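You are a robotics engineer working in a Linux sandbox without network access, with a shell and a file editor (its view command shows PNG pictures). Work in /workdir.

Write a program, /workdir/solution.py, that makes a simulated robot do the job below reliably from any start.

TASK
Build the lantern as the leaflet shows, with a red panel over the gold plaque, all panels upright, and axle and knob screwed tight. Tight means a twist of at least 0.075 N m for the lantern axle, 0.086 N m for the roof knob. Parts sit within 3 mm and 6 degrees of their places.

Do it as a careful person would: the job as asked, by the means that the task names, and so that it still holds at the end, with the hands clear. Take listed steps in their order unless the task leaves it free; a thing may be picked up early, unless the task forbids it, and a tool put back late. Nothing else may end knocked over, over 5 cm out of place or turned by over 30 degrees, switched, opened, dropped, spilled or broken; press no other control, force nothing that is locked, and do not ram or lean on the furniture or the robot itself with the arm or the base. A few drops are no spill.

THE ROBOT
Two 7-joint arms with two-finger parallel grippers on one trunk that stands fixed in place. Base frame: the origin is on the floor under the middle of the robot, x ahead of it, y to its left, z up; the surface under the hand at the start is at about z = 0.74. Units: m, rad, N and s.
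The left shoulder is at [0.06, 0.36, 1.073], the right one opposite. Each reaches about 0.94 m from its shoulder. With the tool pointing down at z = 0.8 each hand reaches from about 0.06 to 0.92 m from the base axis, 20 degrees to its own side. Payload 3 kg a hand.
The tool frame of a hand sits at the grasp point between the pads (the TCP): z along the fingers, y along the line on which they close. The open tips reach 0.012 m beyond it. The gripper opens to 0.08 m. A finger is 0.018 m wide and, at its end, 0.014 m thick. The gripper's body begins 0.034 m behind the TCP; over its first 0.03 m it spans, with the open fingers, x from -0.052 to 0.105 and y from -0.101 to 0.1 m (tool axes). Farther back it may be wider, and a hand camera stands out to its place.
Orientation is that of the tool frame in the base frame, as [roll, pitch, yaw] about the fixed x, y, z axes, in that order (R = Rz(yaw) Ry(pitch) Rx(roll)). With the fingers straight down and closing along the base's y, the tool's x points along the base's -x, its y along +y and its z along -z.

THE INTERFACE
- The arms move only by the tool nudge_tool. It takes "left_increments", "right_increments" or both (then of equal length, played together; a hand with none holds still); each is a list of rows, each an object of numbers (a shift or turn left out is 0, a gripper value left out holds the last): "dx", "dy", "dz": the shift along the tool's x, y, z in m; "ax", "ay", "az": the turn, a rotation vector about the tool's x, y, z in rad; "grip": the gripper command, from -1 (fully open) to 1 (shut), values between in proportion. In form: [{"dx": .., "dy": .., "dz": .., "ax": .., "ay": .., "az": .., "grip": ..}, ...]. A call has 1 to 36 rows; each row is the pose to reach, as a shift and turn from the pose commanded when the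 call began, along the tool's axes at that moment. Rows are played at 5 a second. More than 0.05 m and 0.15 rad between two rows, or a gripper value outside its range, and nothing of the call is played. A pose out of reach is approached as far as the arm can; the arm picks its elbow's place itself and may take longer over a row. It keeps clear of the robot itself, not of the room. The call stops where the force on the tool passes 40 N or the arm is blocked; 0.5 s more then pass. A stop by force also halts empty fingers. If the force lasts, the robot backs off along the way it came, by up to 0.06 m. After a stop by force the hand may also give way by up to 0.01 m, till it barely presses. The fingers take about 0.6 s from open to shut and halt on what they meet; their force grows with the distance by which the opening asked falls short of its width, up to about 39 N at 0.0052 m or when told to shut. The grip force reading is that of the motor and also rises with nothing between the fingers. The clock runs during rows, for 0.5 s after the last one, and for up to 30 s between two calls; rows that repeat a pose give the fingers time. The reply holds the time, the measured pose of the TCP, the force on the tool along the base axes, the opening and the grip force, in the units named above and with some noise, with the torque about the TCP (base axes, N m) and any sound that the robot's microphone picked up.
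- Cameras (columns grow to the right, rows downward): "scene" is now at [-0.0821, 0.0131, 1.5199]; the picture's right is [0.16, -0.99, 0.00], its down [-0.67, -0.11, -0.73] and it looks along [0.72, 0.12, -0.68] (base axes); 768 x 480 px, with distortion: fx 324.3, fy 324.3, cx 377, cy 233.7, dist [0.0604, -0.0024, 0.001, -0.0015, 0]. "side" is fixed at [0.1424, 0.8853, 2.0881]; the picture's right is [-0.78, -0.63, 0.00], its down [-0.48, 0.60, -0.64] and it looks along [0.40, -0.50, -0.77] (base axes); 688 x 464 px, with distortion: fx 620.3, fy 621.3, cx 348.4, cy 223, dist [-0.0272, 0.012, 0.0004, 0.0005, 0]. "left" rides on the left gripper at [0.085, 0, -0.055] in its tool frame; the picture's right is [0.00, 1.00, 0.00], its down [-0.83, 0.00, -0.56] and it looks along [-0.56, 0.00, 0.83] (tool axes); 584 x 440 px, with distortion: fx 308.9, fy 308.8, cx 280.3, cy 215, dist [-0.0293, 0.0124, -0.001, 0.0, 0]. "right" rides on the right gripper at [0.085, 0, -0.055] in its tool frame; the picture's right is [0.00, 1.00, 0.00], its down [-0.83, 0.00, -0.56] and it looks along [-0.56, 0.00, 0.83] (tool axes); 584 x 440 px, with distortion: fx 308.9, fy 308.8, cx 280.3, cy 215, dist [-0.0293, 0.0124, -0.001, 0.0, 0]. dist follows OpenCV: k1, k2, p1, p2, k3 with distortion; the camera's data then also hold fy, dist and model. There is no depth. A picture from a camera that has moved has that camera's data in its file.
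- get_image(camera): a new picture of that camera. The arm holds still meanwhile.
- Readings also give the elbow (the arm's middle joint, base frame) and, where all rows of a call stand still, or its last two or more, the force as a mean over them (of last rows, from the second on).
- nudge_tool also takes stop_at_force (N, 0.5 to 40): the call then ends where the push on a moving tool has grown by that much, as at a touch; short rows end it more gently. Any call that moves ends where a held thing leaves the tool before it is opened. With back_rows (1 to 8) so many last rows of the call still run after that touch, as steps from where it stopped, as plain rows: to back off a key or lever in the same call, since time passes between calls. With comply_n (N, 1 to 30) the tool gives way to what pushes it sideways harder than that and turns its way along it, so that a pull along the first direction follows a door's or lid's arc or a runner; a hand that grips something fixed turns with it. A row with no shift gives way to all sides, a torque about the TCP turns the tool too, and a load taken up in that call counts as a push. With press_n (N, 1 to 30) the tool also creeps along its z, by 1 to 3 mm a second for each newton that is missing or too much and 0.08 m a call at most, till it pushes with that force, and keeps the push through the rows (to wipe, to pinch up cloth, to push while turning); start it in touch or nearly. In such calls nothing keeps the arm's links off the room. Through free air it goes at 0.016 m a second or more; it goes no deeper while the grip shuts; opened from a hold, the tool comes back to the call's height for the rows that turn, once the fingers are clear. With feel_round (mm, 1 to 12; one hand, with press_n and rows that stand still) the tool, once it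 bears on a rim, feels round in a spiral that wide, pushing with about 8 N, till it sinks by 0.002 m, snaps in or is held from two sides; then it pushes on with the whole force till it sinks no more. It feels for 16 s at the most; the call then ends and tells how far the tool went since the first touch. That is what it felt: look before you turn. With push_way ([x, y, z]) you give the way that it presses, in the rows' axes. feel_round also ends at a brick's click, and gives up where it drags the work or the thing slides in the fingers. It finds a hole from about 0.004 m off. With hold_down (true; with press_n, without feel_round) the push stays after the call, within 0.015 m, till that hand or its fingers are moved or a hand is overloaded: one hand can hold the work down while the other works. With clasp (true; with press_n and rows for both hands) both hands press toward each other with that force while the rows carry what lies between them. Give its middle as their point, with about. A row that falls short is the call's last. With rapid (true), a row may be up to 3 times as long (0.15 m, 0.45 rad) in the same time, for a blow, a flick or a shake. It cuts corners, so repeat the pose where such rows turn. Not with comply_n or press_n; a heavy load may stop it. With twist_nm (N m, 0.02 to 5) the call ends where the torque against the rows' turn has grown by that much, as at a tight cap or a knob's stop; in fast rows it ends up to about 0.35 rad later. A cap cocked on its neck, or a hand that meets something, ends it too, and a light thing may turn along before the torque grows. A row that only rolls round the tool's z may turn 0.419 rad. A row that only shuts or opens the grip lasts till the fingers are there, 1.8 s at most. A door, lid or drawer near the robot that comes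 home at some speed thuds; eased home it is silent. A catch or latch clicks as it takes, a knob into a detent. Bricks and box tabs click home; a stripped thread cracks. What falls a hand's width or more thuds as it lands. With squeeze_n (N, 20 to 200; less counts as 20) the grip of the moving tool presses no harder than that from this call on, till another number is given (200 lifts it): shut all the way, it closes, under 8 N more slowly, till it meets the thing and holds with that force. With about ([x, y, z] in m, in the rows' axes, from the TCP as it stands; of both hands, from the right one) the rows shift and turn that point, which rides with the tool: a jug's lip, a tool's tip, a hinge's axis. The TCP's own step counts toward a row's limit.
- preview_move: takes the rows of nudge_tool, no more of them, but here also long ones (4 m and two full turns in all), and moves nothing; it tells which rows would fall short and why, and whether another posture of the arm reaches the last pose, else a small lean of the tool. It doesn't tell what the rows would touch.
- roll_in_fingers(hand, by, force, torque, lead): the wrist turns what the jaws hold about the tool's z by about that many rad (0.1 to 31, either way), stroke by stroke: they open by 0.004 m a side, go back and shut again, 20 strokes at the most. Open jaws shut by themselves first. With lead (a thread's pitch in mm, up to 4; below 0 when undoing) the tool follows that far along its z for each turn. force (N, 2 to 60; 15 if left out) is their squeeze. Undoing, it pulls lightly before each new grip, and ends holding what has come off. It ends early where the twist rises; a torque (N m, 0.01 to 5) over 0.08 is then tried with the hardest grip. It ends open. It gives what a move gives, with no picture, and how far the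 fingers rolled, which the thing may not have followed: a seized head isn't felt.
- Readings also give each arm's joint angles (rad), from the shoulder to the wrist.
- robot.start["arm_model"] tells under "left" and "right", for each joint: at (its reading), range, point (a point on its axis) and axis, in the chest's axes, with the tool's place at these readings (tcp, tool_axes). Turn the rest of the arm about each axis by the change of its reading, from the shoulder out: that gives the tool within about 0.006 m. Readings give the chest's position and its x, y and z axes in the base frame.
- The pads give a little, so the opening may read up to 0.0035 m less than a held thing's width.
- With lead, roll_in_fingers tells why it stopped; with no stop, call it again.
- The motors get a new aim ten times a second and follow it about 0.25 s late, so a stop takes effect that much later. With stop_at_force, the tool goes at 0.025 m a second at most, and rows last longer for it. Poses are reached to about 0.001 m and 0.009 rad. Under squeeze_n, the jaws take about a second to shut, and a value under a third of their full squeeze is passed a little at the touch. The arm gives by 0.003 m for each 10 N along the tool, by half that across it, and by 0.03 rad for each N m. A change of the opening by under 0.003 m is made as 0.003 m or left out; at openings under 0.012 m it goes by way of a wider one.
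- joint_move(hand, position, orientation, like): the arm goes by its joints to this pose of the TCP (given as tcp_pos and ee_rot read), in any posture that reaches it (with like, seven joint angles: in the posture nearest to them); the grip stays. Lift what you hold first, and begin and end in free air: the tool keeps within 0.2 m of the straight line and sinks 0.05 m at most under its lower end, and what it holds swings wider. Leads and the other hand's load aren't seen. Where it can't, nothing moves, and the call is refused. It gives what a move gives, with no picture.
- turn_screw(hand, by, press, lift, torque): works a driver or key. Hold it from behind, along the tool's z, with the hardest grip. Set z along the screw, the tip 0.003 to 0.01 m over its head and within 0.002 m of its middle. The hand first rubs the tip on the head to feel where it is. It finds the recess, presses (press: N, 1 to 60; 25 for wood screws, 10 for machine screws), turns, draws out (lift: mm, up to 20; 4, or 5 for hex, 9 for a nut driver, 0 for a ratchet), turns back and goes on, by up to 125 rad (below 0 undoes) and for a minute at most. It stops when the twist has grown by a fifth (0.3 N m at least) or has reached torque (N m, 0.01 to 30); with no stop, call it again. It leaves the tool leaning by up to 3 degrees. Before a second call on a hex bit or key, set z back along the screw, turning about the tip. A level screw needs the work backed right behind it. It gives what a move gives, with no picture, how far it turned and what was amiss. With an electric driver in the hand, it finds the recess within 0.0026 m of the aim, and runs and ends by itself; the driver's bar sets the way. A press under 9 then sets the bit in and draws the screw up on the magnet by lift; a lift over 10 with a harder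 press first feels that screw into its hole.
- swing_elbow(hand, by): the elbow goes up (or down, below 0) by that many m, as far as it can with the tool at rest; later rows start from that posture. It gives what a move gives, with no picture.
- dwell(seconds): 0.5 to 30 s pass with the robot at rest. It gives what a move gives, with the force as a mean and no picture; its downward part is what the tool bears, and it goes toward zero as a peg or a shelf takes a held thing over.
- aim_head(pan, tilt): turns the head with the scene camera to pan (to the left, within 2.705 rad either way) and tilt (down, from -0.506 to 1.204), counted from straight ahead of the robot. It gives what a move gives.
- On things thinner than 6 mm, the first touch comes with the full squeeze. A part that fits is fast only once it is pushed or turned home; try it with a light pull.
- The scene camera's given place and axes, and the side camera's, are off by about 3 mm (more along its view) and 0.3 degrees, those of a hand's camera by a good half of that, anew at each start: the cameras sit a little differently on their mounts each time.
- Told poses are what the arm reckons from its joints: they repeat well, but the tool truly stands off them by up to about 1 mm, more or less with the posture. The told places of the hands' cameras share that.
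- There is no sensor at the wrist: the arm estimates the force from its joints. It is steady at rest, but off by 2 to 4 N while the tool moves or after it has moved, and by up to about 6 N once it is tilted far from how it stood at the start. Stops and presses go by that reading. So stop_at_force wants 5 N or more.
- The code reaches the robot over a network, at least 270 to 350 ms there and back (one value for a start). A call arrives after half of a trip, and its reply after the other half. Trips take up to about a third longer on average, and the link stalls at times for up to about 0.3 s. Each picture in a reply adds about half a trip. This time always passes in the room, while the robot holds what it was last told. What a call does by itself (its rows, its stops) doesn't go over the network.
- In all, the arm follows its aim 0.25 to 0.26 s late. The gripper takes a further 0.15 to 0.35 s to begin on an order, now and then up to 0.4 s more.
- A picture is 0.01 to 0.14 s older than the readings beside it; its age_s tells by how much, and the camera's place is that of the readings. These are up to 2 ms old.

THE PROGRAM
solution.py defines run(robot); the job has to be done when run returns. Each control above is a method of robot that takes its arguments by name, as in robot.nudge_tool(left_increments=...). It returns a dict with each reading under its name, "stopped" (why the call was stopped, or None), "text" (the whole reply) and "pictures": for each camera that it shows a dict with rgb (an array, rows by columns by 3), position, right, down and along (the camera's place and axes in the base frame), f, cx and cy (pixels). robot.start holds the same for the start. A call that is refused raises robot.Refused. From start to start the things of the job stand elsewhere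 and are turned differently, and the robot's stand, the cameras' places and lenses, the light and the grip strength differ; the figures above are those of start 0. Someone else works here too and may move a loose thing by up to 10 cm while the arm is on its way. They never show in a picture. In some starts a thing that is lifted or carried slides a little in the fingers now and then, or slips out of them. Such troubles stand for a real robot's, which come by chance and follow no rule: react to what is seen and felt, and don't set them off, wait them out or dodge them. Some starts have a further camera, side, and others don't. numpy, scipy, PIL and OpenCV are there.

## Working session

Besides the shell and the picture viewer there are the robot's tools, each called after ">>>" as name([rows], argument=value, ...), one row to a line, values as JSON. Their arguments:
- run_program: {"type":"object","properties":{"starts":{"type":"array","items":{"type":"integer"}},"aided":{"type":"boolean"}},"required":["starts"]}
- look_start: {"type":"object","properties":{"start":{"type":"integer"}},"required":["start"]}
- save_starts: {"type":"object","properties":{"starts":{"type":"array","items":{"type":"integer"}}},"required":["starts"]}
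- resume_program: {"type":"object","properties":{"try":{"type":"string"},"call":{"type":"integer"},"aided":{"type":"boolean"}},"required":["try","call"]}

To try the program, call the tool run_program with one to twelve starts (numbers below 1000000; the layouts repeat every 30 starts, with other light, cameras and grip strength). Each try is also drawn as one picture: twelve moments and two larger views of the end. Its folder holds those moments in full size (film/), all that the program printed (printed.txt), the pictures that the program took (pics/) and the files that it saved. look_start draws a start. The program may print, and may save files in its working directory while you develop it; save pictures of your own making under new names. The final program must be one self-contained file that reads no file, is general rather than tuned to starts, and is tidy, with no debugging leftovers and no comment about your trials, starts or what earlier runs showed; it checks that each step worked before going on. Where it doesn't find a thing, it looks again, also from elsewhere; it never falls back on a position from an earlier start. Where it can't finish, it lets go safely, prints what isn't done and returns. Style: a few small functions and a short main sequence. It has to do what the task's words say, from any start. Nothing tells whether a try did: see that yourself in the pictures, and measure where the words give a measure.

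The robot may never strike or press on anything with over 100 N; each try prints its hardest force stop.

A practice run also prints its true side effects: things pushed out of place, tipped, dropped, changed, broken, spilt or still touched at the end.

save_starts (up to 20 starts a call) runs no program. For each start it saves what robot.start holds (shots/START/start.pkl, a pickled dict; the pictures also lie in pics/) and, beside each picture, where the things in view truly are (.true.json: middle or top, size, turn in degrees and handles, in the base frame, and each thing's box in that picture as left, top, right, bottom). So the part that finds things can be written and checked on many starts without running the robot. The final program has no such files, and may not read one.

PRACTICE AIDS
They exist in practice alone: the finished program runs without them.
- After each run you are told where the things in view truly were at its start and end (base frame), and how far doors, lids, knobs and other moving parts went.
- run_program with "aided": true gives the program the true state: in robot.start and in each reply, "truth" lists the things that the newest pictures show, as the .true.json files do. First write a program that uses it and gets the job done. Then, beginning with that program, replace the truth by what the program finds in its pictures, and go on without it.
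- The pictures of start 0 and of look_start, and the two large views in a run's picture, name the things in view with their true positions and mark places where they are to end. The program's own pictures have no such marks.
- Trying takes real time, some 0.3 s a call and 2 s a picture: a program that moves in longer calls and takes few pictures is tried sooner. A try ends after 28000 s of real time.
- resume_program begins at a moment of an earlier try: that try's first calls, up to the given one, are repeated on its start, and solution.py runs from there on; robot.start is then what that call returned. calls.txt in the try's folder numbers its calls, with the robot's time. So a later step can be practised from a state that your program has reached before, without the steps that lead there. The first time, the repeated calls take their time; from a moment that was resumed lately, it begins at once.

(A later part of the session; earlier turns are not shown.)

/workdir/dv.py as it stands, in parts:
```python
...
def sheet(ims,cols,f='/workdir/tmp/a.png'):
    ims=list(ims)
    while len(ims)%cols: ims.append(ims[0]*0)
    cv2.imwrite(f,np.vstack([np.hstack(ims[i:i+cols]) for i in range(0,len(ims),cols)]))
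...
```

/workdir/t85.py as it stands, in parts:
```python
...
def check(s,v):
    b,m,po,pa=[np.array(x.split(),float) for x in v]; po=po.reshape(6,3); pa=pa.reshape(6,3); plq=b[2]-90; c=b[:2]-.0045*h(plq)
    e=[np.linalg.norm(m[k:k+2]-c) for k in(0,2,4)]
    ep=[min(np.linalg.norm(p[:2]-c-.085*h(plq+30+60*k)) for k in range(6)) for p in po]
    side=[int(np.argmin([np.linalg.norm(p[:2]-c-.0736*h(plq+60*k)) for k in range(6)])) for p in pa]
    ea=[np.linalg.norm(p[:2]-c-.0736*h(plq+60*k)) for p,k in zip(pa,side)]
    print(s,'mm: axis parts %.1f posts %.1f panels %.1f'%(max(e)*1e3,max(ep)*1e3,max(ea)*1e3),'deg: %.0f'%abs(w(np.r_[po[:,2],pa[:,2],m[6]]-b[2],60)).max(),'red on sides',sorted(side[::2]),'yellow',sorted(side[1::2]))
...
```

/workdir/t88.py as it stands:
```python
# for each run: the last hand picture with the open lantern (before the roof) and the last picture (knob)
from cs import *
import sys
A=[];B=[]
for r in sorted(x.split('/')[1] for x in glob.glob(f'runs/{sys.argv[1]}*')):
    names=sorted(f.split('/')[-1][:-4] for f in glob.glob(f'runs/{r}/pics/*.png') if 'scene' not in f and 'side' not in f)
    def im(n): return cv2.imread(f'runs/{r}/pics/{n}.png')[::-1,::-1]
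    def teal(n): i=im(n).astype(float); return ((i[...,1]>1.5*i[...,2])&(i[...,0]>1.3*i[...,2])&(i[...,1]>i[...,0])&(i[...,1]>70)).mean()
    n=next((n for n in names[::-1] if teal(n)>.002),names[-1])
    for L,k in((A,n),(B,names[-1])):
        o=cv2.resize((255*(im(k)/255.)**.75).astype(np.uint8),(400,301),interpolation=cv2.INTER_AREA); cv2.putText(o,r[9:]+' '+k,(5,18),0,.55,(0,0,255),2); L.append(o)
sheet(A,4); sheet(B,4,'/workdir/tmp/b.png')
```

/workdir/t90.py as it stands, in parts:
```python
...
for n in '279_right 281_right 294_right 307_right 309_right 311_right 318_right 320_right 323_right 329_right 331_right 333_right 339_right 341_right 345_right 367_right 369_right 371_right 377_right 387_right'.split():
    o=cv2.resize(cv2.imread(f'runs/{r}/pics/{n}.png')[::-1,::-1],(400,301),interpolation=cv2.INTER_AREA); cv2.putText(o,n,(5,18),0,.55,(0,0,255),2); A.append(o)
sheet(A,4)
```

>>> run_program(starts=[262,263,264,265,266,267,268,269,270,271])

```text
start 262: the program ran to its end; ended at 1286 s after 408 calls; force stops 0; side effects: none; picture: runs/041_start262/film.png
truly, at the start (base frame, m): lantern base middle [0.886, 0.033, 0.759], turned 17.0 degrees; ring lamp middle [0.667, 0.025, 0.75], turned -179.0 degrees; carp drum middle [0.64, -0.047, 0.775], turned -89.0 degrees; grooved post middle [0.626, 0.452, 0.817], turned 0.0 degrees; grooved post middle [0.626, 0.377, 0.817], turned 0.0 degrees; grooved post middle [0.625, 0.302, 0.817], turned 0.0 degrees; grooved post middle [0.692, 0.452, 0.817], turned 0.0 degrees; grooved post middle [0.692, 0.377, 0.817], turned 0.0 degrees; grooved post middle [0.691, 0.302, 0.817], turned 0.0 degrees; red silk panel middle [0.714, -0.2, 0.809], turned -114.0 degrees; yellow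 silk panel middle [0.668, -0.301, 0.809], turned -114.0 degrees; red silk panel middle [0.761, -0.222, 0.809], turned -114.0 degrees; yellow silk panel middle [0.716, -0.322, 0.809], turned -114.0 degrees; red silk panel middle [0.808, -0.243, 0.809], turned -114.0 degrees; yellow silk panel middle [0.759, -0.341, 0.809], turned -114.0 degrees; lantern roof middle [0.905, 0.318, 0.767], turned 1.0 degrees
truly, at the end (base frame, m): lantern base middle [0.655, -0.004, 0.759], turned -1.0 degrees; ring lamp middle [0.655, 0.001, 0.774], turned -179.0 degrees; carp drum middle [0.656, 0.0, 0.839], turned -112.0 degrees; grooved post middle [0.74, -0.001, 0.819], turned -1.0 degrees; grooved post middle [0.696, -0.074, 0.819], turned -61.0 degrees; grooved post middle [0.611, -0.073, 0.819], turned 0.0 degrees; grooved post middle [0.57, 0.001, 0.819], turned -60.0 degrees; grooved post middle [0.613, 0.075, 0.819], turned -1.0 degrees; grooved post middle [0.698, 0.073, 0.819], turned -61.0 degrees; red silk panel middle [0.654, -0.074, 0.825], turned 179.0 degrees; yellow silk panel middle [0.717, -0.038, 0.825], turned -121.0 degrees; red silk panel middle [0.719, 0.037, 0.825], turned -60.0 degrees; yellow silk panel middle [0.656, 0.073, 0.825], turned 179.0 degrees; red silk panel middle [0.591, 0.038, 0.825], turned -121.0 degrees; yellow silk panel middle [0.591, -0.036, 0.825], turned -61.0 degrees; lantern roof middle [0.654, 0.0, 0.907], turned 59.0 degrees
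done: finding the parts
trouble: the drum has slipped out of the fingers
done: bringing the base within reach
the axle is within 0.8 mm of its seat and turns no deeper
done: axle
done: finding the plaque
done: lamp
done: drum
done: post in socket 1
done: post in socket 2
done: post in socket 3
done: post in socket 4
done: post in socket 5
done: post in socket 6
done: first red panel
done: second red panel
done: third red panel
done: first yellow panel
done: second yellow panel
done: third yellow panel
done: roof
the knob is within 0.2 mm of its seat and takes the full twist
done: knob

start 263: the program ran to its end; ended at 1511 s after 500 calls; force stops 0; side effects: none; picture: runs/041_start263/film.png
truly, at the start (base frame, m): lantern base middle [0.75, 0.013, 0.759], turned 8.0 degrees; ring lamp middle [0.493, 0.05, 0.75], turned 174.0 degrees; carp drum middle [0.547, -0.094, 0.775], turned -82.0 degrees; grooved post middle [0.506, 0.467, 0.817], turned 8.0 degrees; grooved post middle [0.516, 0.392, 0.817], turned 8.0 degrees; grooved post middle [0.527, 0.318, 0.817], turned 8.0 degrees; grooved post middle [0.571, 0.476, 0.817], turned 8.0 degrees; grooved post middle [0.582, 0.402, 0.817], turned 8.0 degrees; grooved post middle [0.592, 0.327, 0.817], turned 8.0 degrees; red silk panel middle [0.639, -0.198, 0.809], turned -112.0 degrees; yellow silk panel middle [0.597, -0.3, 0.809], turned -112.0 degrees; red silk panel middle [0.687, -0.218, 0.809], turned -112.0 degrees; yellow silk panel middle [0.645, -0.32, 0.809], turned -112.0 degrees; red silk panel middle [0.735, -0.237, 0.809], turned -112.0 degrees; yellow silk panel middle [0.689, -0.337, 0.809], turned -112.0 degrees; lantern roof middle [0.896, 0.292, 0.767], turned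 -172.0 degrees
truly, at the end (base frame, m): lantern base middle [0.634, 0.0, 0.759], turned -13.0 degrees; ring lamp middle [0.635, 0.004, 0.774], turned 156.0 degrees; carp drum middle [0.634, 0.005, 0.839], turned -68.0 degrees; grooved post middle [0.576, -0.057, 0.819], turned -13.0 degrees; grooved post middle [0.552, 0.025, 0.819], turned -73.0 degrees; grooved post middle [0.659, -0.076, 0.819], turned -74.0 degrees; grooved post middle [0.718, -0.015, 0.819], turned -13.0 degrees; grooved post middle [0.693, 0.066, 0.819], turned -73.0 degrees; grooved post middle [0.61, 0.086, 0.819], turned -13.0 degrees; red silk panel middle [0.706, 0.026, 0.825], turned -73.0 degrees; yellow silk panel middle [0.688, -0.046, 0.825], turned -134.0 degrees; red silk panel middle [0.618, -0.067, 0.825], turned 166.0 degrees; yellow silk panel middle [0.651, 0.076, 0.825], turned 167.0 degrees; red silk panel middle [0.581, 0.055, 0.825], turned -133.0 degrees; yellow silk panel middle [0.565, -0.016, 0.825], turned -73.0 degrees; lantern roof middle [0.635, 0.005, 0.907], turned -135.0 degrees
done: finding the parts
done: bringing the base within reach
the axle is within 0.0 mm of its seat and turns no deeper
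done: axle
done: finding the plaque
trouble: the lamp isn't seen where it was
done: lamp
done: drum
done: post in socket 1
trouble: the post 2 has slipped out of the fingers
done: post in socket 2
done: post in socket 3
done: post in socket 4
done: post in socket 5
done: post in socket 6
trouble: the red panel 1 has slipped out of the fingers
done: first red panel
trouble: the red panel 3 has slipped out of the fingers
done: second red panel
done: third red panel
done: first yellow panel
done: second yellow panel
done: third yellow panel
done: roof
the knob is within 0.3 mm of its seat and takes the full twist
done: knob

start 264: the program ran to its end; ended at 1230 s after 415 calls; force stops 0; side effects: none; picture: runs/041_start264/film.png
truly, at the start (base frame, m): lantern base middle [0.729, -0.048, 0.759], turned 114.0 degrees; ring lamp middle [0.527, 0.029, 0.75], turned 39.0 degrees; carp drum middle [0.547, -0.155, 0.775], turned -89.0 degrees; grooved post middle [0.543, 0.364, 0.817], turned 2.0 degrees; grooved post middle [0.546, 0.289, 0.817], turned 2.0 degrees; grooved post middle [0.548, 0.214, 0.817], turned 2.0 degrees; grooved post middle [0.609, 0.366, 0.817], turned 2.0 degrees; grooved post middle [0.612, 0.291, 0.817], turned 2.0 degrees; grooved post middle [0.614, 0.216, 0.817], turned 2.0 degrees; red silk panel middle [0.58, -0.313, 0.809], turned -56.0 degrees; yellow silk panel middle [0.643, -0.404, 0.809], turned -56.0 degrees; red silk panel middle [0.623, -0.284, 0.809], turned -56.0 degrees; yellow silk panel middle [0.686, -0.374, 0.809], turned -56.0 degrees; red silk panel middle [0.666, -0.254, 0.809], turned -56.0 degrees; yellow silk panel middle [0.724, -0.348, 0.809], turned -56.0 degrees; lantern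 roof middle [0.821, 0.358, 0.767], turned 40.0 degrees
truly, at the end (base frame, m): lantern base middle [0.636, -0.004, 0.759], turned 100.0 degrees; ring lamp middle [0.631, -0.004, 0.774], turned 49.0 degrees; carp drum middle [0.63, -0.005, 0.839], turned -63.0 degrees; grooved post middle [0.712, -0.033, 0.819], turned -20.0 degrees; grooved post middle [0.696, 0.051, 0.819], turned 41.0 degrees; grooved post middle [0.615, 0.079, 0.819], turned -19.0 degrees; grooved post middle [0.551, 0.024, 0.819], turned -80.0 degrees; grooved post middle [0.566, -0.06, 0.819], turned -19.0 degrees; grooved post middle [0.646, -0.088, 0.819], turned -80.0 degrees; red silk panel middle [0.704, 0.01, 0.825], turned 101.0 degrees; yellow silk panel middle [0.656, 0.065, 0.825], turned -19.0 degrees; red silk panel middle [0.583, 0.052, 0.825], turned 41.0 degrees; yellow silk panel middle [0.559, -0.019, 0.825], turned 100.0 degrees; red silk panel middle [0.606, -0.073, 0.825], turned -19.0 degrees; yellow silk panel middle [0.68, -0.06, 0.825], turned 40.0 degrees; lantern roof middle [0.632, -0.005, 0.907], turned -20.0 degrees
done: finding the parts
done: bringing the base within reach
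the axle is within 0.5 mm of its seat and takes the full twist
done: axle
done: finding the plaque
done: lamp
done: drum
done: post in socket 1
done: post in socket 2
done: post in socket 3
done: post in socket 4
done: post in socket 5
done: post in socket 6
done: first red panel
done: second red panel
trouble: the red panel 3 has slipped out of the fingers
done: third red panel
done: first yellow panel
done: second yellow panel
done: third yellow panel
done: roof
the knob is within 0.5 mm of its seat and takes the full twist
done: knob

start 265: the program ran to its end; ended at 1173 s after 380 calls; force stops 0; side effects: none; picture: runs/041_start265/film.png
truly, at the start (base frame, m): lantern base middle [0.745, 0.028, 0.759], turned -112.0 degrees; ring lamp middle [0.52, -0.012, 0.75], turned -130.0 degrees; carp drum middle [0.687, -0.161, 0.775], turned 77.0 degrees; grooved post middle [0.61, 0.468, 0.817], turned -3.0 degrees; grooved post middle [0.606, 0.393, 0.817], turned -3.0 degrees; grooved post middle [0.603, 0.318, 0.817], turned -3.0 degrees; grooved post middle [0.676, 0.465, 0.817], turned -3.0 degrees; grooved post middle [0.672, 0.39, 0.817], turned -3.0 degrees; grooved post middle [0.668, 0.315, 0.817], turned -3.0 degrees; red silk panel middle [0.514, -0.206, 0.809], turned -91.0 degrees; yellow silk panel middle [0.513, -0.316, 0.809], turned -91.0 degrees; red silk panel middle [0.566, -0.206, 0.809], turned -91.0 degrees; yellow silk panel middle [0.565, -0.316, 0.809], turned -91.0 degrees; red silk panel middle [0.618, -0.207, 0.809], turned -91.0 degrees; yellow silk panel middle [0.612, -0.317, 0.809], turned -91.0 degrees; lantern roof middle [0.849, 0.315, 0.767], turned 177.0 degrees
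truly, at the end (base frame, m): lantern base middle [0.629, 0.008, 0.759], turned -134.0 degrees; ring lamp middle [0.632, 0.006, 0.774], turned -145.0 degrees; carp drum middle [0.632, 0.005, 0.839], turned 78.0 degrees; grooved post middle [0.573, -0.056, 0.819], turned -134.0 degrees; grooved post middle [0.549, 0.025, 0.819], turned -74.0 degrees; grooved post middle [0.607, 0.087, 0.819], turned -13.0 degrees; grooved post middle [0.691, 0.067, 0.819], turned 46.0 degrees; grooved post middle [0.714, -0.014, 0.819], turned -14.0 degrees; grooved post middle [0.656, -0.076, 0.819], turned -74.0 degrees; red silk panel middle [0.578, 0.056, 0.825], turned -133.0 degrees; yellow silk panel middle [0.561, -0.017, 0.825], turned -74.0 degrees; red silk panel middle [0.615, -0.066, 0.825], turned 167.0 degrees; yellow silk panel middle [0.685, -0.046, 0.825], turned -133.0 degrees; red silk panel middle [0.702, 0.027, 0.825], turned -74.0 degrees; yellow silk panel middle [0.648, 0.077, 0.825], turned 167.0 degrees; lantern roof middle [0.632, 0.005, 0.907], turned 166.0 degrees
done: finding the parts
done: bringing the base within reach
the axle is within 0.5 mm of its seat and turns no deeper
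done: axle
done: finding the plaque
done: lamp
done: drum
done: post in socket 1
done: post in socket 2
done: post in socket 3
done: post in socket 4
done: post in socket 5
done: post in socket 6
done: first red panel
done: second red panel
done: third red panel
done: first yellow panel
done: second yellow panel
done: third yellow panel
done: roof
the knob is within 0.4 mm of its seat and takes the full twist
done: knob

start 266: the program ran to its end; ended at 1386 s after 460 calls; force stops 0; side effects: none; picture: runs/041_start266/film.png
truly, at the start (base frame, m): lantern base middle [0.785, -0.106, 0.759], turned -177.0 degrees; ring lamp middle [0.541, -0.165, 0.75], turned 8.0 degrees; carp drum middle [0.548, -0.055, 0.775], turned 44.0 degrees; grooved post middle [0.54, 0.339, 0.817], turned -6.0 degrees; grooved post middle [0.532, 0.265, 0.817], turned -6.0 degrees; grooved post middle [0.523, 0.19, 0.817], turned -6.0 degrees; grooved post middle [0.605, 0.332, 0.817], turned -6.0 degrees; grooved post middle [0.597, 0.257, 0.817], turned -6.0 degrees; grooved post middle [0.589, 0.183, 0.817], turned -6.0 degrees; red silk panel middle [0.534, -0.359, 0.809], turned -80.0 degrees; yellow silk panel middle [0.554, -0.467, 0.809], turned -80.0 degrees; red silk panel middle [0.585, -0.349, 0.809], turned -80.0 degrees; yellow silk panel middle [0.605, -0.458, 0.809], turned -80.0 degrees; red silk panel middle [0.637, -0.34, 0.809], turned -80.0 degrees; yellow silk panel middle [0.651, -0.449, 0.809], turned -80.0 degrees; lantern roof middle [0.84, 0.199, 0.767], turned -20.0 degrees
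truly, at the end (base frame, m): lantern base middle [0.602, -0.041, 0.759], turned -180.0 degrees; ring lamp middle [0.603, -0.045, 0.774], turned 41.0 degrees; carp drum middle [0.603, -0.045, 0.839], turned 30.0 degrees; grooved post middle [0.517, -0.046, 0.819], turned -60.0 degrees; grooved post middle [0.559, 0.028, 0.819], turned 1.0 degrees; grooved post middle [0.644, 0.029, 0.819], turned -59.0 degrees; grooved post middle [0.687, -0.045, 0.819], turned 0.0 degrees; grooved post middle [0.645, -0.119, 0.819], turned -60.0 degrees; grooved post middle [0.56, -0.119, 0.819], turned 0.0 degrees; red silk panel middle [0.601, 0.028, 0.825], turned 0.0 degrees; yellow silk panel middle [0.539, -0.009, 0.825], turned 60.0 degrees; red silk panel middle [0.539, -0.083, 0.825], turned -60.0 degrees; yellow silk panel middle [0.602, -0.119, 0.825], turned 0.0 degrees; red silk panel middle [0.666, -0.083, 0.825], turned -120.0 degrees; yellow silk panel middle [0.666, -0.009, 0.825], turned -60.0 degrees; lantern roof middle [0.602, -0.045, 0.907], turned 61.0 degrees
done: finding the parts
done: bringing the base within reach
the axle is within 0.5 mm of its seat and turns no deeper
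done: axle
done: finding the plaque
done: lamp
done: drum
done: post in socket 1
done: post in socket 2
done: post in socket 3
done: post in socket 4
done: post in socket 5
done: post in socket 6
done: first red panel
done: second red panel
done: third red panel
done: first yellow panel
done: second yellow panel
done: third yellow panel
done: roof
trouble: the knob has slipped out of the fingers
trouble: the knob has slipped out of the fingers
the knob is within 0.6 mm of its seat and takes the full twist
done: knob

start 267: the program ran to its end; ended at 1157 s after 386 calls; force stops 0; side effects: none; picture: runs/041_start267/film.png
truly, at the start (base frame, m): lantern base middle [0.806, 0.16, 0.759], turned 0.0 degrees; ring lamp middle [0.761, -0.002, 0.75], turned 54.0 degrees; carp drum middle [0.544, 0.022, 0.775], turned -160.0 degrees; grooved post middle [0.571, 0.545, 0.817], turned -1.0 degrees; grooved post middle [0.57, 0.47, 0.817], turned -1.0 degrees; grooved post middle [0.569, 0.395, 0.817], turned -1.0 degrees; grooved post middle [0.637, 0.544, 0.817], turned -1.0 degrees; grooved post middle [0.636, 0.469, 0.817], turned -1.0 degrees; grooved post middle [0.635, 0.394, 0.817], turned -1.0 degrees; red silk panel middle [0.652, -0.114, 0.809], turned -107.0 degrees; yellow silk panel middle [0.619, -0.219, 0.809], turned -107.0 degrees; red silk panel middle [0.701, -0.129, 0.809], turned -107.0 degrees; yellow silk panel middle [0.668, -0.234, 0.809], turned -107.0 degrees; red silk panel middle [0.751, -0.145, 0.809], turned -107.0 degrees; yellow silk panel middle [0.713, -0.248, 0.809], turned -107.0 degrees; lantern roof middle [0.876, 0.435, 0.767], turned -30.0 degrees
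truly, at the end (base frame, m): lantern base middle [0.586, 0.051, 0.759], turned -15.0 degrees; ring lamp middle [0.587, 0.056, 0.774], turned 55.0 degrees; carp drum middle [0.587, 0.055, 0.839], turned -159.0 degrees; grooved post middle [0.669, 0.033, 0.819], turned -15.0 degrees; grooved post middle [0.61, -0.027, 0.819], turned -75.0 degrees; grooved post middle [0.527, -0.005, 0.819], turned -15.0 degrees; grooved post middle [0.506, 0.077, 0.819], turned -75.0 degrees; grooved post middle [0.566, 0.137, 0.819], turned -15.0 degrees; grooved post middle [0.647, 0.115, 0.819], turned -75.0 degrees; red silk panel middle [0.569, -0.015, 0.825], turned 165.0 degrees; yellow silk panel middle [0.64, 0.004, 0.825], turned -135.0 degrees; red silk panel middle [0.658, 0.075, 0.825], turned -75.0 degrees; yellow silk panel middle [0.606, 0.127, 0.825], turned 165.0 degrees; red silk panel middle [0.536, 0.106, 0.825], turned -135.0 degrees; yellow silk panel middle [0.516, 0.035, 0.825], turned -75.0 degrees; lantern roof middle [0.588, 0.055, 0.907], turned 43.0 degrees
done: finding the parts
done: bringing the base within reach
the axle is within 0.5 mm of its seat and turns no deeper
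done: axle
done: finding the plaque
done: lamp
done: drum
done: post in socket 1
done: post in socket 2
done: post in socket 3
done: post in socket 4
done: post in socket 5
done: post in socket 6
done: first red panel
done: second red panel
done: third red panel
done: first yellow panel
done: second yellow panel
done: third yellow panel
done: roof
the knob is within 0.1 mm of its seat and takes the full twist
done: knob

start 268: the program ran to its end; ended at 1124 s after 372 calls; force stops 0; side effects: none; picture: runs/041_start268/film.png
truly, at the start (base frame, m): lantern base middle [0.764, 0.001, 0.759], turned -97.0 degrees; ring lamp middle [0.495, -0.237, 0.75], turned -65.0 degrees; carp drum middle [0.55, -0.062, 0.775], turned 62.0 degrees; grooved post middle [0.527, 0.395, 0.817], turned 5.0 degrees; grooved post middle [0.534, 0.321, 0.817], turned 5.0 degrees; grooved post middle [0.54, 0.246, 0.817], turned 5.0 degrees; grooved post middle [0.593, 0.401, 0.817], turned 5.0 degrees; grooved post middle [0.6, 0.326, 0.817], turned 5.0 degrees; grooved post middle [0.606, 0.252, 0.817], turned 5.0 degrees; red silk panel middle [0.632, -0.21, 0.809], turned -79.0 degrees; yellow silk panel middle [0.653, -0.317, 0.809], turned -79.0 degrees; red silk panel middle [0.683, -0.2, 0.809], turned -79.0 degrees; yellow silk panel middle [0.704, -0.307, 0.809], turned -79.0 degrees; red silk panel middle [0.734, -0.189, 0.809], turned -79.0 degrees; yellow silk panel middle [0.75, -0.298, 0.809], turned -79.0 degrees; lantern roof middle [0.858, 0.292, 0.767], turned 177.0 degrees
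truly, at the end (base frame, m): lantern base middle [0.629, 0.006, 0.759], turned -120.0 degrees; ring lamp middle [0.632, 0.003, 0.774], turned -6.0 degrees; carp drum middle [0.633, 0.004, 0.839], turned 62.0 degrees; grooved post middle [0.59, 0.077, 0.819], turned 0.0 degrees; grooved post middle [0.548, 0.004, 0.819], turned -61.0 degrees; grooved post middle [0.59, -0.07, 0.819], turned -120.0 degrees; grooved post middle [0.675, -0.069, 0.819], turned -60.0 degrees; grooved post middle [0.718, 0.004, 0.819], turned 0.0 degrees; grooved post middle [0.675, 0.077, 0.819], turned -59.0 degrees; red silk panel middle [0.569, 0.04, 0.825], turned -120.0 degrees; yellow silk panel middle [0.569, -0.033, 0.825], turned -60.0 degrees; red silk panel middle [0.633, -0.07, 0.825], turned -180.0 degrees; yellow silk panel middle [0.696, -0.033, 0.825], turned -120.0 degrees; red silk panel middle [0.696, 0.041, 0.825], turned -60.0 degrees; yellow silk panel middle [0.633, 0.077, 0.825], turned -1.0 degrees; lantern roof middle [0.632, 0.004, 0.907], turned -120.0 degrees
done: finding the parts
done: bringing the base within reach
the axle is within 0.5 mm of its seat and turns no deeper
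done: axle
done: finding the plaque
done: lamp
done: drum
done: post in socket 1
done: post in socket 2
done: post in socket 3
done: post in socket 4
done: post in socket 5
done: post in socket 6
done: first red panel
done: second red panel
done: third red panel
done: first yellow panel
done: second yellow panel
done: third yellow panel
done: roof
the knob is within 0.7 mm of its seat and takes the full twist
done: knob

start 269: the program ran to its end; ended at 1240 s after 421 calls; force stops 0; side effects: none; picture: runs/041_start269/film.png
truly, at the start (base frame, m): lantern base middle [0.763, 0.074, 0.759], turned 93.0 degrees; ring lamp middle [0.493, 0.342, 0.75], turned 97.0 degrees; carp drum middle [0.538, -0.055, 0.775], turned 118.0 degrees; grooved post middle [0.562, 0.455, 0.817], turned 0.0 degrees; grooved post middle [0.562, 0.38, 0.817], turned 0.0 degrees; grooved post middle [0.562, 0.305, 0.817], turned 0.0 degrees; grooved post middle [0.628, 0.455, 0.817], turned 0.0 degrees; grooved post middle [0.628, 0.38, 0.817], turned 0.0 degrees; grooved post middle [0.628, 0.305, 0.817], turned 0.0 degrees; red silk panel middle [0.716, -0.106, 0.809], turned -109.0 degrees; yellow silk panel middle [0.68, -0.21, 0.809], turned -109.0 degrees; red silk panel middle [0.765, -0.123, 0.809], turned -109.0 degrees; yellow silk panel middle [0.729, -0.227, 0.809], turned -109.0 degrees; red silk panel middle [0.814, -0.14, 0.809], turned -109.0 degrees; yellow silk panel middle [0.773, -0.243, 0.809], turned -109.0 degrees; lantern roof middle [0.86, 0.362, 0.767], turned 99.0 degrees
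truly, at the end (base frame, m): lantern base middle [0.618, 0.034, 0.759], turned 74.0 degrees; ring lamp middle [0.614, 0.035, 0.774], turned 50.0 degrees; carp drum middle [0.613, 0.035, 0.839], turned 116.0 degrees; grooved post middle [0.638, 0.116, 0.819], turned -46.0 degrees; grooved post middle [0.697, 0.055, 0.819], turned 13.0 degrees; grooved post middle [0.672, -0.027, 0.819], turned -46.0 degrees; grooved post middle [0.59, -0.047, 0.819], turned -106.0 degrees; grooved post middle [0.531, 0.015, 0.819], turned -46.0 degrees; grooved post middle [0.555, 0.097, 0.819], turned 13.0 degrees; red silk panel middle [0.684, 0.014, 0.825], turned -107.0 degrees; yellow silk panel middle [0.667, 0.085, 0.825], turned -46.0 degrees; red silk panel middle [0.596, 0.107, 0.825], turned -167.0 degrees; yellow silk panel middle [0.544, 0.057, 0.825], turned -106.0 degrees; red silk panel middle [0.56, -0.015, 0.825], turned -47.0 degrees; yellow silk panel middle [0.632, -0.037, 0.825], turned -167.0 degrees; lantern roof middle [0.614, 0.035, 0.907], turned 133.0 degrees
done: finding the parts
done: bringing the base within reach
the axle is within 0.4 mm of its seat and takes the full twist
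done: axle
done: finding the plaque
done: lamp
done: drum
done: post in socket 1
done: post in socket 2
done: post in socket 3
done: post in socket 4
done: post in socket 5
done: post in socket 6
done: first red panel
done: second red panel
done: third red panel
done: first yellow panel
done: second yellow panel
done: third yellow panel
done: roof
trouble: the knob has slipped out of the fingers
the knob is within 0.7 mm of its seat and takes the full twist
done: knob

start 270: the program ran to its end; ended at 1361 s after 460 calls; force stops 0; side effects: none; picture: runs/041_start270/film.png
truly, at the start (base frame, m): lantern base middle [0.862, 0.076, 0.759], turned -101.0 degrees; ring lamp middle [0.609, 0.21, 0.75], turned -122.0 degrees; carp drum middle [0.669, 0.007, 0.775], turned 178.0 degrees; grooved post middle [0.662, 0.505, 0.817], turned 0.0 degrees; grooved post middle [0.662, 0.43, 0.817], turned 0.0 degrees; grooved post middle [0.662, 0.355, 0.817], turned 0.0 degrees; grooved post middle [0.728, 0.505, 0.817], turned 0.0 degrees; grooved post middle [0.728, 0.43, 0.817], turned 0.0 degrees; grooved post middle [0.728, 0.355, 0.817], turned 0.0 degrees; red silk panel middle [0.67, -0.136, 0.809], turned -101.0 degrees; yellow silk panel middle [0.65, -0.244, 0.809], turned -101.0 degrees; red silk panel middle [0.721, -0.146, 0.809], turned -101.0 degrees; yellow silk panel middle [0.701, -0.254, 0.809], turned -101.0 degrees; red silk panel middle [0.772, -0.155, 0.809], turned -101.0 degrees; yellow silk panel middle [0.747, -0.263, 0.809], turned -101.0 degrees; lantern roof middle [0.949, 0.404, 0.767], turned 79.0 degrees
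truly, at the end (base frame, m): lantern base middle [0.63, 0.036, 0.759], turned -120.0 degrees; ring lamp middle [0.634, 0.034, 0.774], turned -167.0 degrees; carp drum middle [0.633, 0.034, 0.839], turned -167.0 degrees; grooved post middle [0.592, 0.107, 0.819], turned 0.0 degrees; grooved post middle [0.677, 0.107, 0.819], turned -60.0 degrees; grooved post middle [0.549, 0.034, 0.819], turned -60.0 degrees; grooved post middle [0.592, -0.04, 0.819], turned -121.0 degrees; grooved post middle [0.676, -0.041, 0.819], turned -61.0 degrees; grooved post middle [0.719, 0.033, 0.819], turned 0.0 degrees; red silk panel middle [0.57, 0.071, 0.825], turned -120.0 degrees; yellow silk panel middle [0.57, -0.002, 0.825], turned -60.0 degrees; red silk panel middle [0.635, -0.041, 0.825], turned 179.0 degrees; yellow silk panel middle [0.698, -0.004, 0.825], turned -120.0 degrees; red silk panel middle [0.698, 0.071, 0.825], turned -61.0 degrees; yellow silk panel middle [0.636, 0.107, 0.825], turned 180.0 degrees; lantern roof middle [0.634, 0.033, 0.907], turned 120.0 degrees
done: finding the parts
trouble: the drum has slipped out of the fingers
done: bringing the base within reach
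the axle is within 0.2 mm of its seat and turns no deeper
done: axle
done: finding the plaque
done: lamp
done: drum
done: post in socket 1
trouble: the post 2 has slipped out of the fingers
done: post in socket 2
done: post in socket 3
done: post in socket 4
done: post in socket 5
done: post in socket 6
done: first red panel
done: second red panel
done: third red panel
done: first yellow panel
done: second yellow panel
done: third yellow panel
done: roof
the knob is within 0.2 mm of its seat and takes the full twist
done: knob

start 271: the program ran to its end; ended at 1605 s after 508 calls; force stops 0; side effects: none; picture: runs/041_start271/film.png
truly, at the start (base frame, m): lantern base middle [0.689, -0.036, 0.759], turned -175.0 degrees; ring lamp middle [0.511, -0.324, 0.75], turned -168.0 degrees; carp drum middle [0.513, -0.026, 0.775], turned 61.0 degrees; grooved post middle [0.545, 0.336, 0.817], turned 6.0 degrees; grooved post middle [0.553, 0.261, 0.817], turned 6.0 degrees; grooved post middle [0.56, 0.187, 0.817], turned 6.0 degrees; grooved post middle [0.611, 0.343, 0.817], turned 6.0 degrees; grooved post middle [0.618, 0.268, 0.817], turned 6.0 degrees; grooved post middle [0.626, 0.194, 0.817], turned 6.0 degrees; red silk panel middle [0.631, -0.336, 0.809], turned -80.0 degrees; yellow silk panel middle [0.651, -0.444, 0.809], turned -80.0 degrees; red silk panel middle [0.682, -0.327, 0.809], turned -80.0 degrees; yellow silk panel middle [0.702, -0.435, 0.809], turned -80.0 degrees; red silk panel middle [0.733, -0.317, 0.809], turned -80.0 degrees; yellow silk panel middle [0.748, -0.426, 0.809], turned -80.0 degrees; lantern roof middle [0.903, 0.244, 0.767], turned 155.0 degrees
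truly, at the end (base frame, m): lantern base middle [0.598, -0.014, 0.759], turned 133.0 degrees; ring lamp middle [0.595, -0.017, 0.774], turned -171.0 degrees; carp drum middle [0.595, -0.017, 0.839], turned 73.0 degrees; grooved post middle [0.677, 0.002, 0.819], turned 14.0 degrees; grooved post middle [0.619, 0.064, 0.819], turned -47.0 degrees; grooved post middle [0.536, 0.045, 0.819], turned 13.0 degrees; grooved post middle [0.512, -0.037, 0.819], turned -47.0 degrees; grooved post middle [0.57, -0.099, 0.819], turned 13.0 degrees; grooved post middle [0.653, -0.079, 0.819], turned -47.0 degrees; red silk panel middle [0.648, 0.033, 0.825], turned -47.0 degrees; yellow silk panel middle [0.577, 0.054, 0.825], turned 13.0 degrees; red silk panel middle [0.524, 0.004, 0.825], turned -106.0 degrees; yellow silk panel middle [0.541, -0.067, 0.825], turned -47.0 degrees; red silk panel middle [0.612, -0.09, 0.825], turned 14.0 degrees; yellow silk panel middle [0.666, -0.038, 0.825], turned -106.0 degrees; lantern roof middle [0.595, -0.018, 0.907], turned -166.0 degrees
done: finding the parts
done: bringing the base within reach
trouble: the axle isn't seen on its thread
trouble: the axle isn't seen on its thread
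the axle is within 1.1 mm of its seat and turns no deeper
done: axle
done: finding the plaque
done: lamp
trouble: the drum has slipped out of the fingers
done: drum
done: post in socket 1
done: post in socket 2
done: post in socket 3
done: post in socket 4
done: post in socket 5
done: post in socket 6
done: first red panel
done: second red panel
done: third red panel
done: first yellow panel
done: second yellow panel
done: third yellow panel
done: roof
the knob is within 0.6 mm of its seat and takes the full twist
done: knob
```

```bash
cd /workdir && cat > t94.py <<'E'
from t85 import check
D={262:("0.655 -0.004 -1","0.655 0.001 0.656 0.0 0.654 0.0 59","0.74 -0.001 -1 0.696 -0.074 -61 0.611 -0.073 0 0.57 0.001 -60 0.613 0.075 -1 0.698 0.073 -61","0.654 -0.074 179 0.717 -0.038 -121 0.719 0.037 -60 0.656 0.073 179 0.591 0.038 -121 0.591 -0.036 -61"),
263:("0.634 0.0 -13","0.635 0.004 0.634 0.005 0.635 0.005 -135","0.576 -0.057 -13 0.552 0.025 -73 0.659 -0.076 -74 0.718 -0.015 -13 0.693 0.066 -73 0.61 0.086 -13","0.706 0.026 -73 0.688 -0.046 -134 0.618 -0.067 166 0.651 0.076 167 0.581 0.055 -133 0.565 -0.016 -73"),
264:("0.636 -0.004 100","0.631 -0.004 0.63 -0.005 0.632 -0.005 -20","0.712 -0.033 -20 0.696 0.051 41 0.615 0.079 -19 0.551 0.024 -80 0.566 -0.06 -19 0.646 -0.088 -80","0.704 0.01 101 0.656 0.065 -19 0.583 0.052 41 0.559 -0.019 100 0.606 -0.073 -19 0.68 -0.06 40"),
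265:("0.629 0.008 -134","0.632 0.006 0.632 0.005 0.632 0.005 166","0.573 -0.056 -134 0.549 0.025 -74 0.607 0.087 -13 0.691 0.067 46 0.714 -0.014 -14 0.656 -0.076 -74","0.578 0.056 -133 0.561 -0.017 -74 0.615 -0.066 167 0.685 -0.046 -133 0.702 0.027 -74 0.648 0.077 167"),
266:("0.602 -0.041 -180","0.603 -0.045 0.603 -0.045 0.602 -0.045 61","0.517 -0.046 -60 0.559 0.028 1 0.644 0.029 -59 0.687 -0.045 0 0.645 -0.119 -60 0.56 -0.119 0","0.601 0.028 0 0.539 -0.009 60 0.539 -0.083 -60 0.602 -0.119 0 0.666 -0.083 -120 0.666 -0.009 -60"),
267:("0.586 0.051 -15","0.587 0.056 0.587 0.055 0.588 0.055 43","0.669 0.033 -15 0.61 -0.027 -75 0.527 -0.005 -15 0.506 0.077 -75 0.566 0.137 -15 0.647 0.115 -75","0.569 -0.015 165 0.64 0.004 -135 0.658 0.075 -75 0.606 0.127 165 0.536 0.106 -135 0.516 0.035 -75"),
268:("0.629 0.006 -120","0.632 0.003 0.633 0.004 0.632 0.004 -120","0.59 0.077 0 0.548 0.004 -61 0.59 -0.07 -120 0.675 -0.069 -60 0.718 0.004 0 0.675 0.077 -59","0.569 0.04 -120 0.569 -0.033 -60 0.633 -0.07 -180 0.696 -0.033 -120 0.696 0.041 -60 0.633 0.077 -1"),
269:("0.618 0.034 74","0.614 0.035 0.613 0.035 0.614 0.035 133","0.638 0.116 -46 0.697 0.055 13 0.672 -0.027 -46 0.59 -0.047 -106 0.531 0.015 -46 0.555 0.097 13","0.684 0.014 -107 0.667 0.085 -46 0.596 0.107 -167 0.544 0.057 -106 0.56 -0.015 -47 0.632 -0.037 -167"),
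270:("0.63 0.036 -120","0.634 0.034 0.633 0.034 0.634 0.033 120","0.592 0.107 0 0.677 0.107 -60 0.549 0.034 -60 0.592 -0.04 -121 0.676 -0.041 -61 0.719 0.033 0","0.57 0.071 -120 0.57 -0.002 -60 0.635 -0.041 179 0.698 -0.004 -120 0.698 0.071 -61 0.636 0.107 180"),
271:("0.598 -0.014 133","0.595 -0.017 0.595 -0.017 0.595 -0.018 -166","0.677 0.002 14 0.619 0.064 -47 0.536 0.045 13 0.512 -0.037 -47 0.57 -0.099 13 0.653 -0.079 -47","0.648 0.033 -47 0.577 0.054 13 0.524 0.004 -106 0.541 -0.067 -47 0.612 -0.09 14 0.666 -0.038 -106")}
for s,v in D.items(): check(s,v)
E
python t94.py; python t88.py 041; cmp solution.py solution_v14.py && cmp solution.py runs/041_start271/solution.py && echo same; grep -n "roll" runs/041_start271/calls.txt | tr '\n' ';'; echo; ls runs/041_start271/pics | grep png | head -75 | tr '\n' ' '
```

```text
262 mm: axis parts 1.2 posts 1.0 panels 1.3 deg: 1 red on sides [0, 2, 4] yellow [1, 3, 5]
263 mm: axis parts 1.2 posts 1.5 panels 1.2 deg: 2 red on sides [0, 2, 4] yellow [1, 3, 5]
264 mm: axis parts 1.6 posts 1.8 panels 2.0 deg: 1 red on sides [0, 2, 4] yellow [1, 3, 5]
265 mm: axis parts 1.2 posts 1.9 panels 2.2 deg: 1 red on sides [0, 2, 4] yellow [1, 3, 5]
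266 mm: axis parts 1.1 posts 1.0 panels 1.0 deg: 1 red on sides [0, 2, 4] yellow [1, 3, 5]
267 mm: axis parts 0.9 posts 1.0 panels 1.6 deg: 2 red on sides [0, 2, 4] yellow [1, 3, 5]
268 mm: axis parts 1.2 posts 0.9 panels 0.8 deg: 1 red on sides [0, 2, 4] yellow [1, 3, 5]
269 mm: axis parts 0.7 posts 1.3 panels 1.8 deg: 1 red on sides [0, 2, 4] yellow [1, 3, 5]
270 mm: axis parts 0.9 posts 1.2 panels 2.1 deg: 1 red on sides [0, 2, 4] yellow [1, 3, 5]
271 mm: axis parts 1.0 posts 0.8 panels 1.4 deg: 1 red on sides [0, 2, 4] yellow [1, 3, 5]
same
67:67 233.2 s roll_in_fingers;74:74 309.0 s roll_in_fingers;81:81 339.1 s roll_in_fingers;123:123 467.3 s roll_in_fingers;165:165 621.4 s roll_in_fingers;172:172 682.4 s roll_in_fingers;488:488 1455.3 s roll_in_fingers;495:495 1536.2 s roll_in_fingers;502:502 1590.5 s roll_in_fingers;
000_left.png 000_right.png 000_scene.png 000_side.png 003_left.png 005_right.png 006_scene.png 010_right.png 013_right.png 018_right.png 027_left.png 032_right.png 034_right.png 042_right.png 055_left.png 056_right.png 057_scene.png 061_left.png 064_left.png 067_left.png 078_left.png 080_left.png 083_left.png 085_left.png 092_left.png 094_left.png 101_left.png 103_left.png 109_left.png 111_left.png 121_left.png 122_right.png 125_left.png 126_right.png 130_left.png 131_right.png 132_scene.png 136_right.png 138_right.png 141_right.png 143_right.png 145_right.png 148_right.png 150_right.png 156_right.png 158_right.png 168_left.png 169_right.png 172_left.png 173_right.png 176_left.png 177_right.png 178_scene.png 181_right.png 183_right.png 187_right.png 189_right.png 191_right.png 193_right.png 195_right.png 201_right.png 203_right.png 209_right.png 211_right.png 214_left.png 215_right.png 216_scene.png 219_right.png 221_right.png 225_right.png 230_right.png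 233_right.png 235_right.png 247_left.png 248_right.png 
```

View /workdir/tmp/a.png

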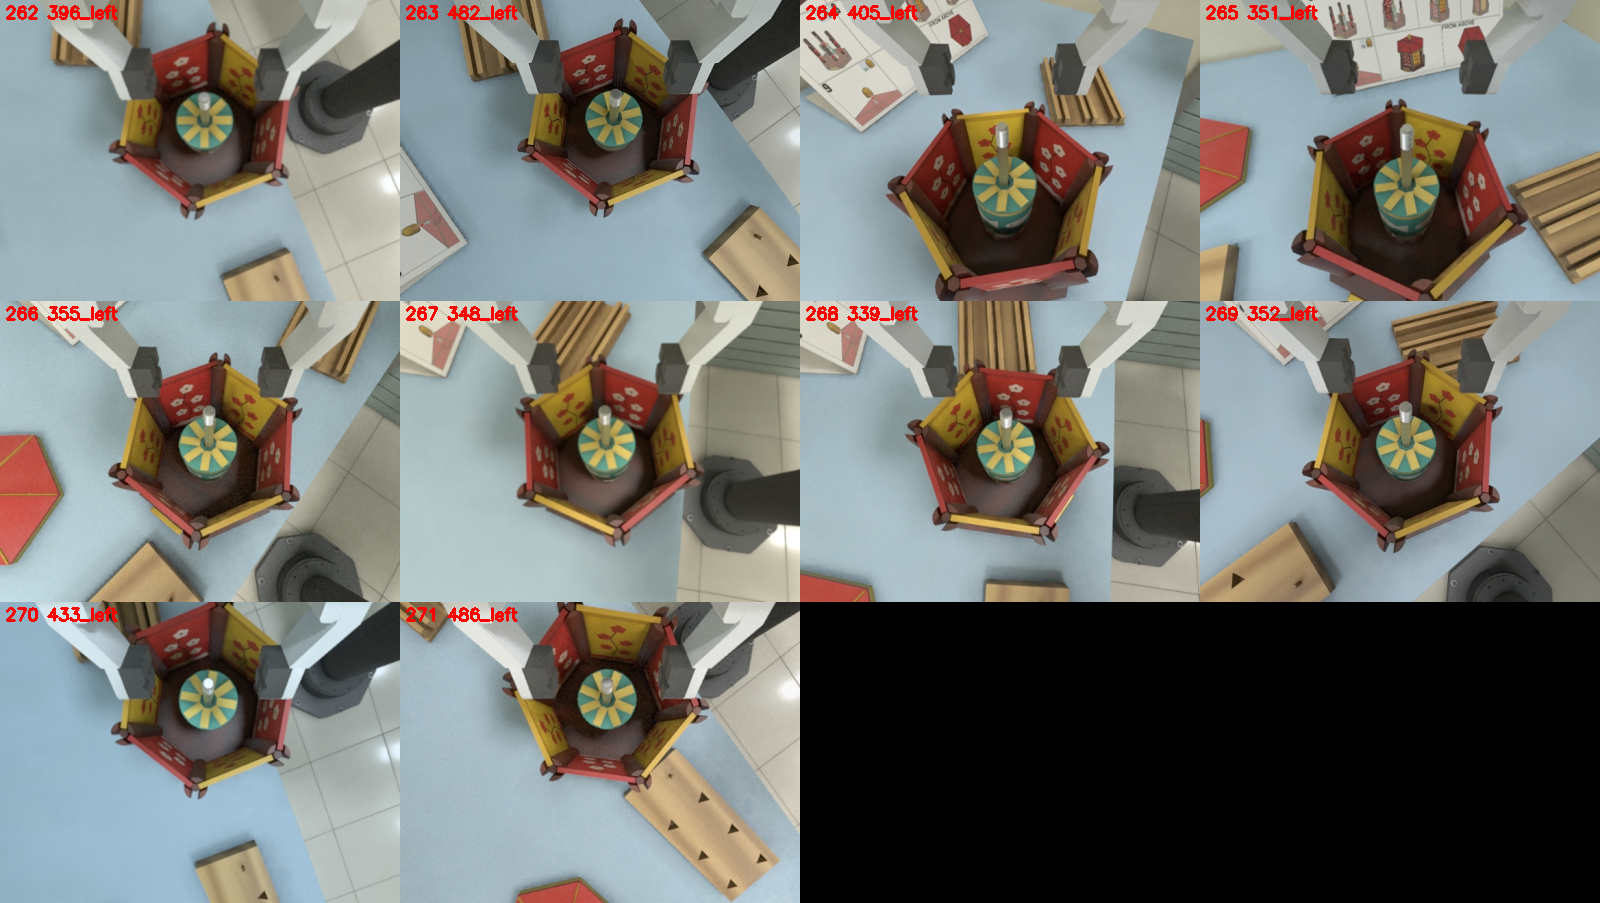

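View /workdir/tmp/b.png

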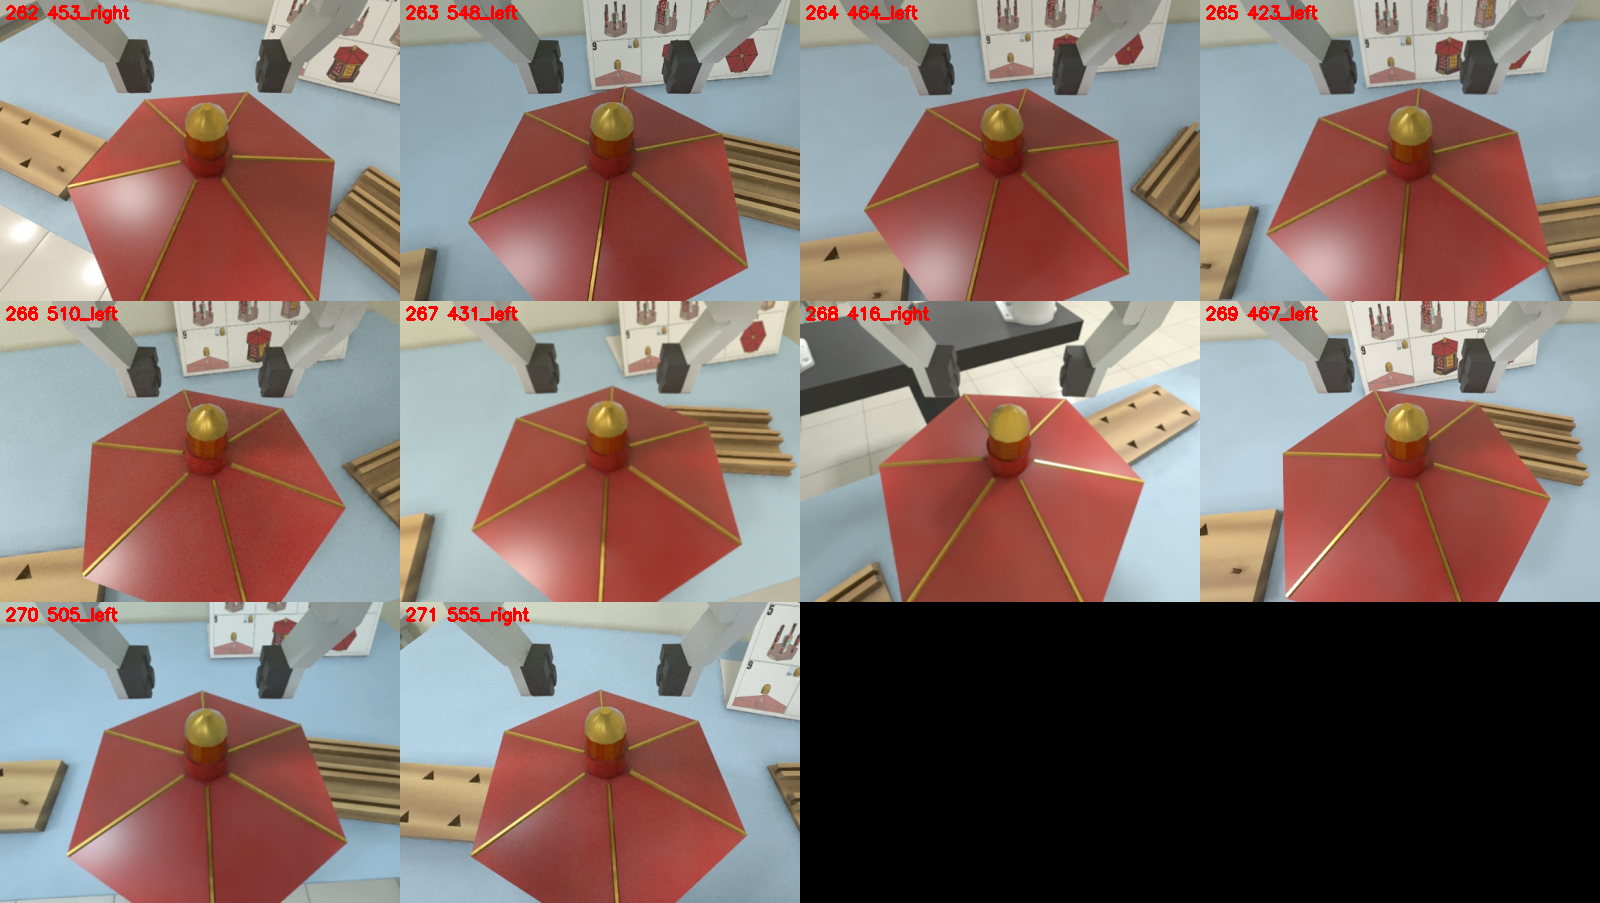

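```bash
cd /workdir && cat > t95.py <<'E'
from cs import *
r='041_start271'
A=[]
for n in '101_left 103_left 109_left 111_left 148_right 150_right 156_right 158_right 193_right 201_right 209_right 211_right'.split():
    o=cv2.resize(cv2.imread(f'runs/{r}/pics/{n}.png')[::-1,::-1],(400,301),interpolation=cv2.INTER_AREA); cv2.putText(o,n,(5,18),0,.55,(0,0,255),2); A.append(o)
sheet(A,4)
E
python t95.py; grep -c "turns no deeper" runs/041*/printed.txt | tr '\n' ' '; echo; grep -c "slipped" runs/041*/printed.txt | tr '\n' ' '; echo; cat runs/041*/printed.txt | grep -c slipped
```

```text
runs/041_start262/printed.txt:1 runs/041_start263/printed.txt:1 runs/041_start264/printed.txt:0 runs/041_start265/printed.txt:1 runs/041_start266/printed.txt:1 runs/041_start267/printed.txt:1 runs/041_start268/printed.txt:1 runs/041_start269/printed.txt:0 runs/041_start270/printed.txt:1 runs/041_start271/printed.txt:1 
runs/041_start262/printed.txt:1 runs/041_start263/printed.txt:3 runs/041_start264/printed.txt:1 runs/041_start265/printed.txt:0 runs/041_start266/printed.txt:2 runs/041_start267/printed.txt:0 runs/041_start268/printed.txt:0 runs/041_start269/printed.txt:1 runs/041_start270/printed.txt:2 runs/041_start271/printed.txt:1 
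11
```

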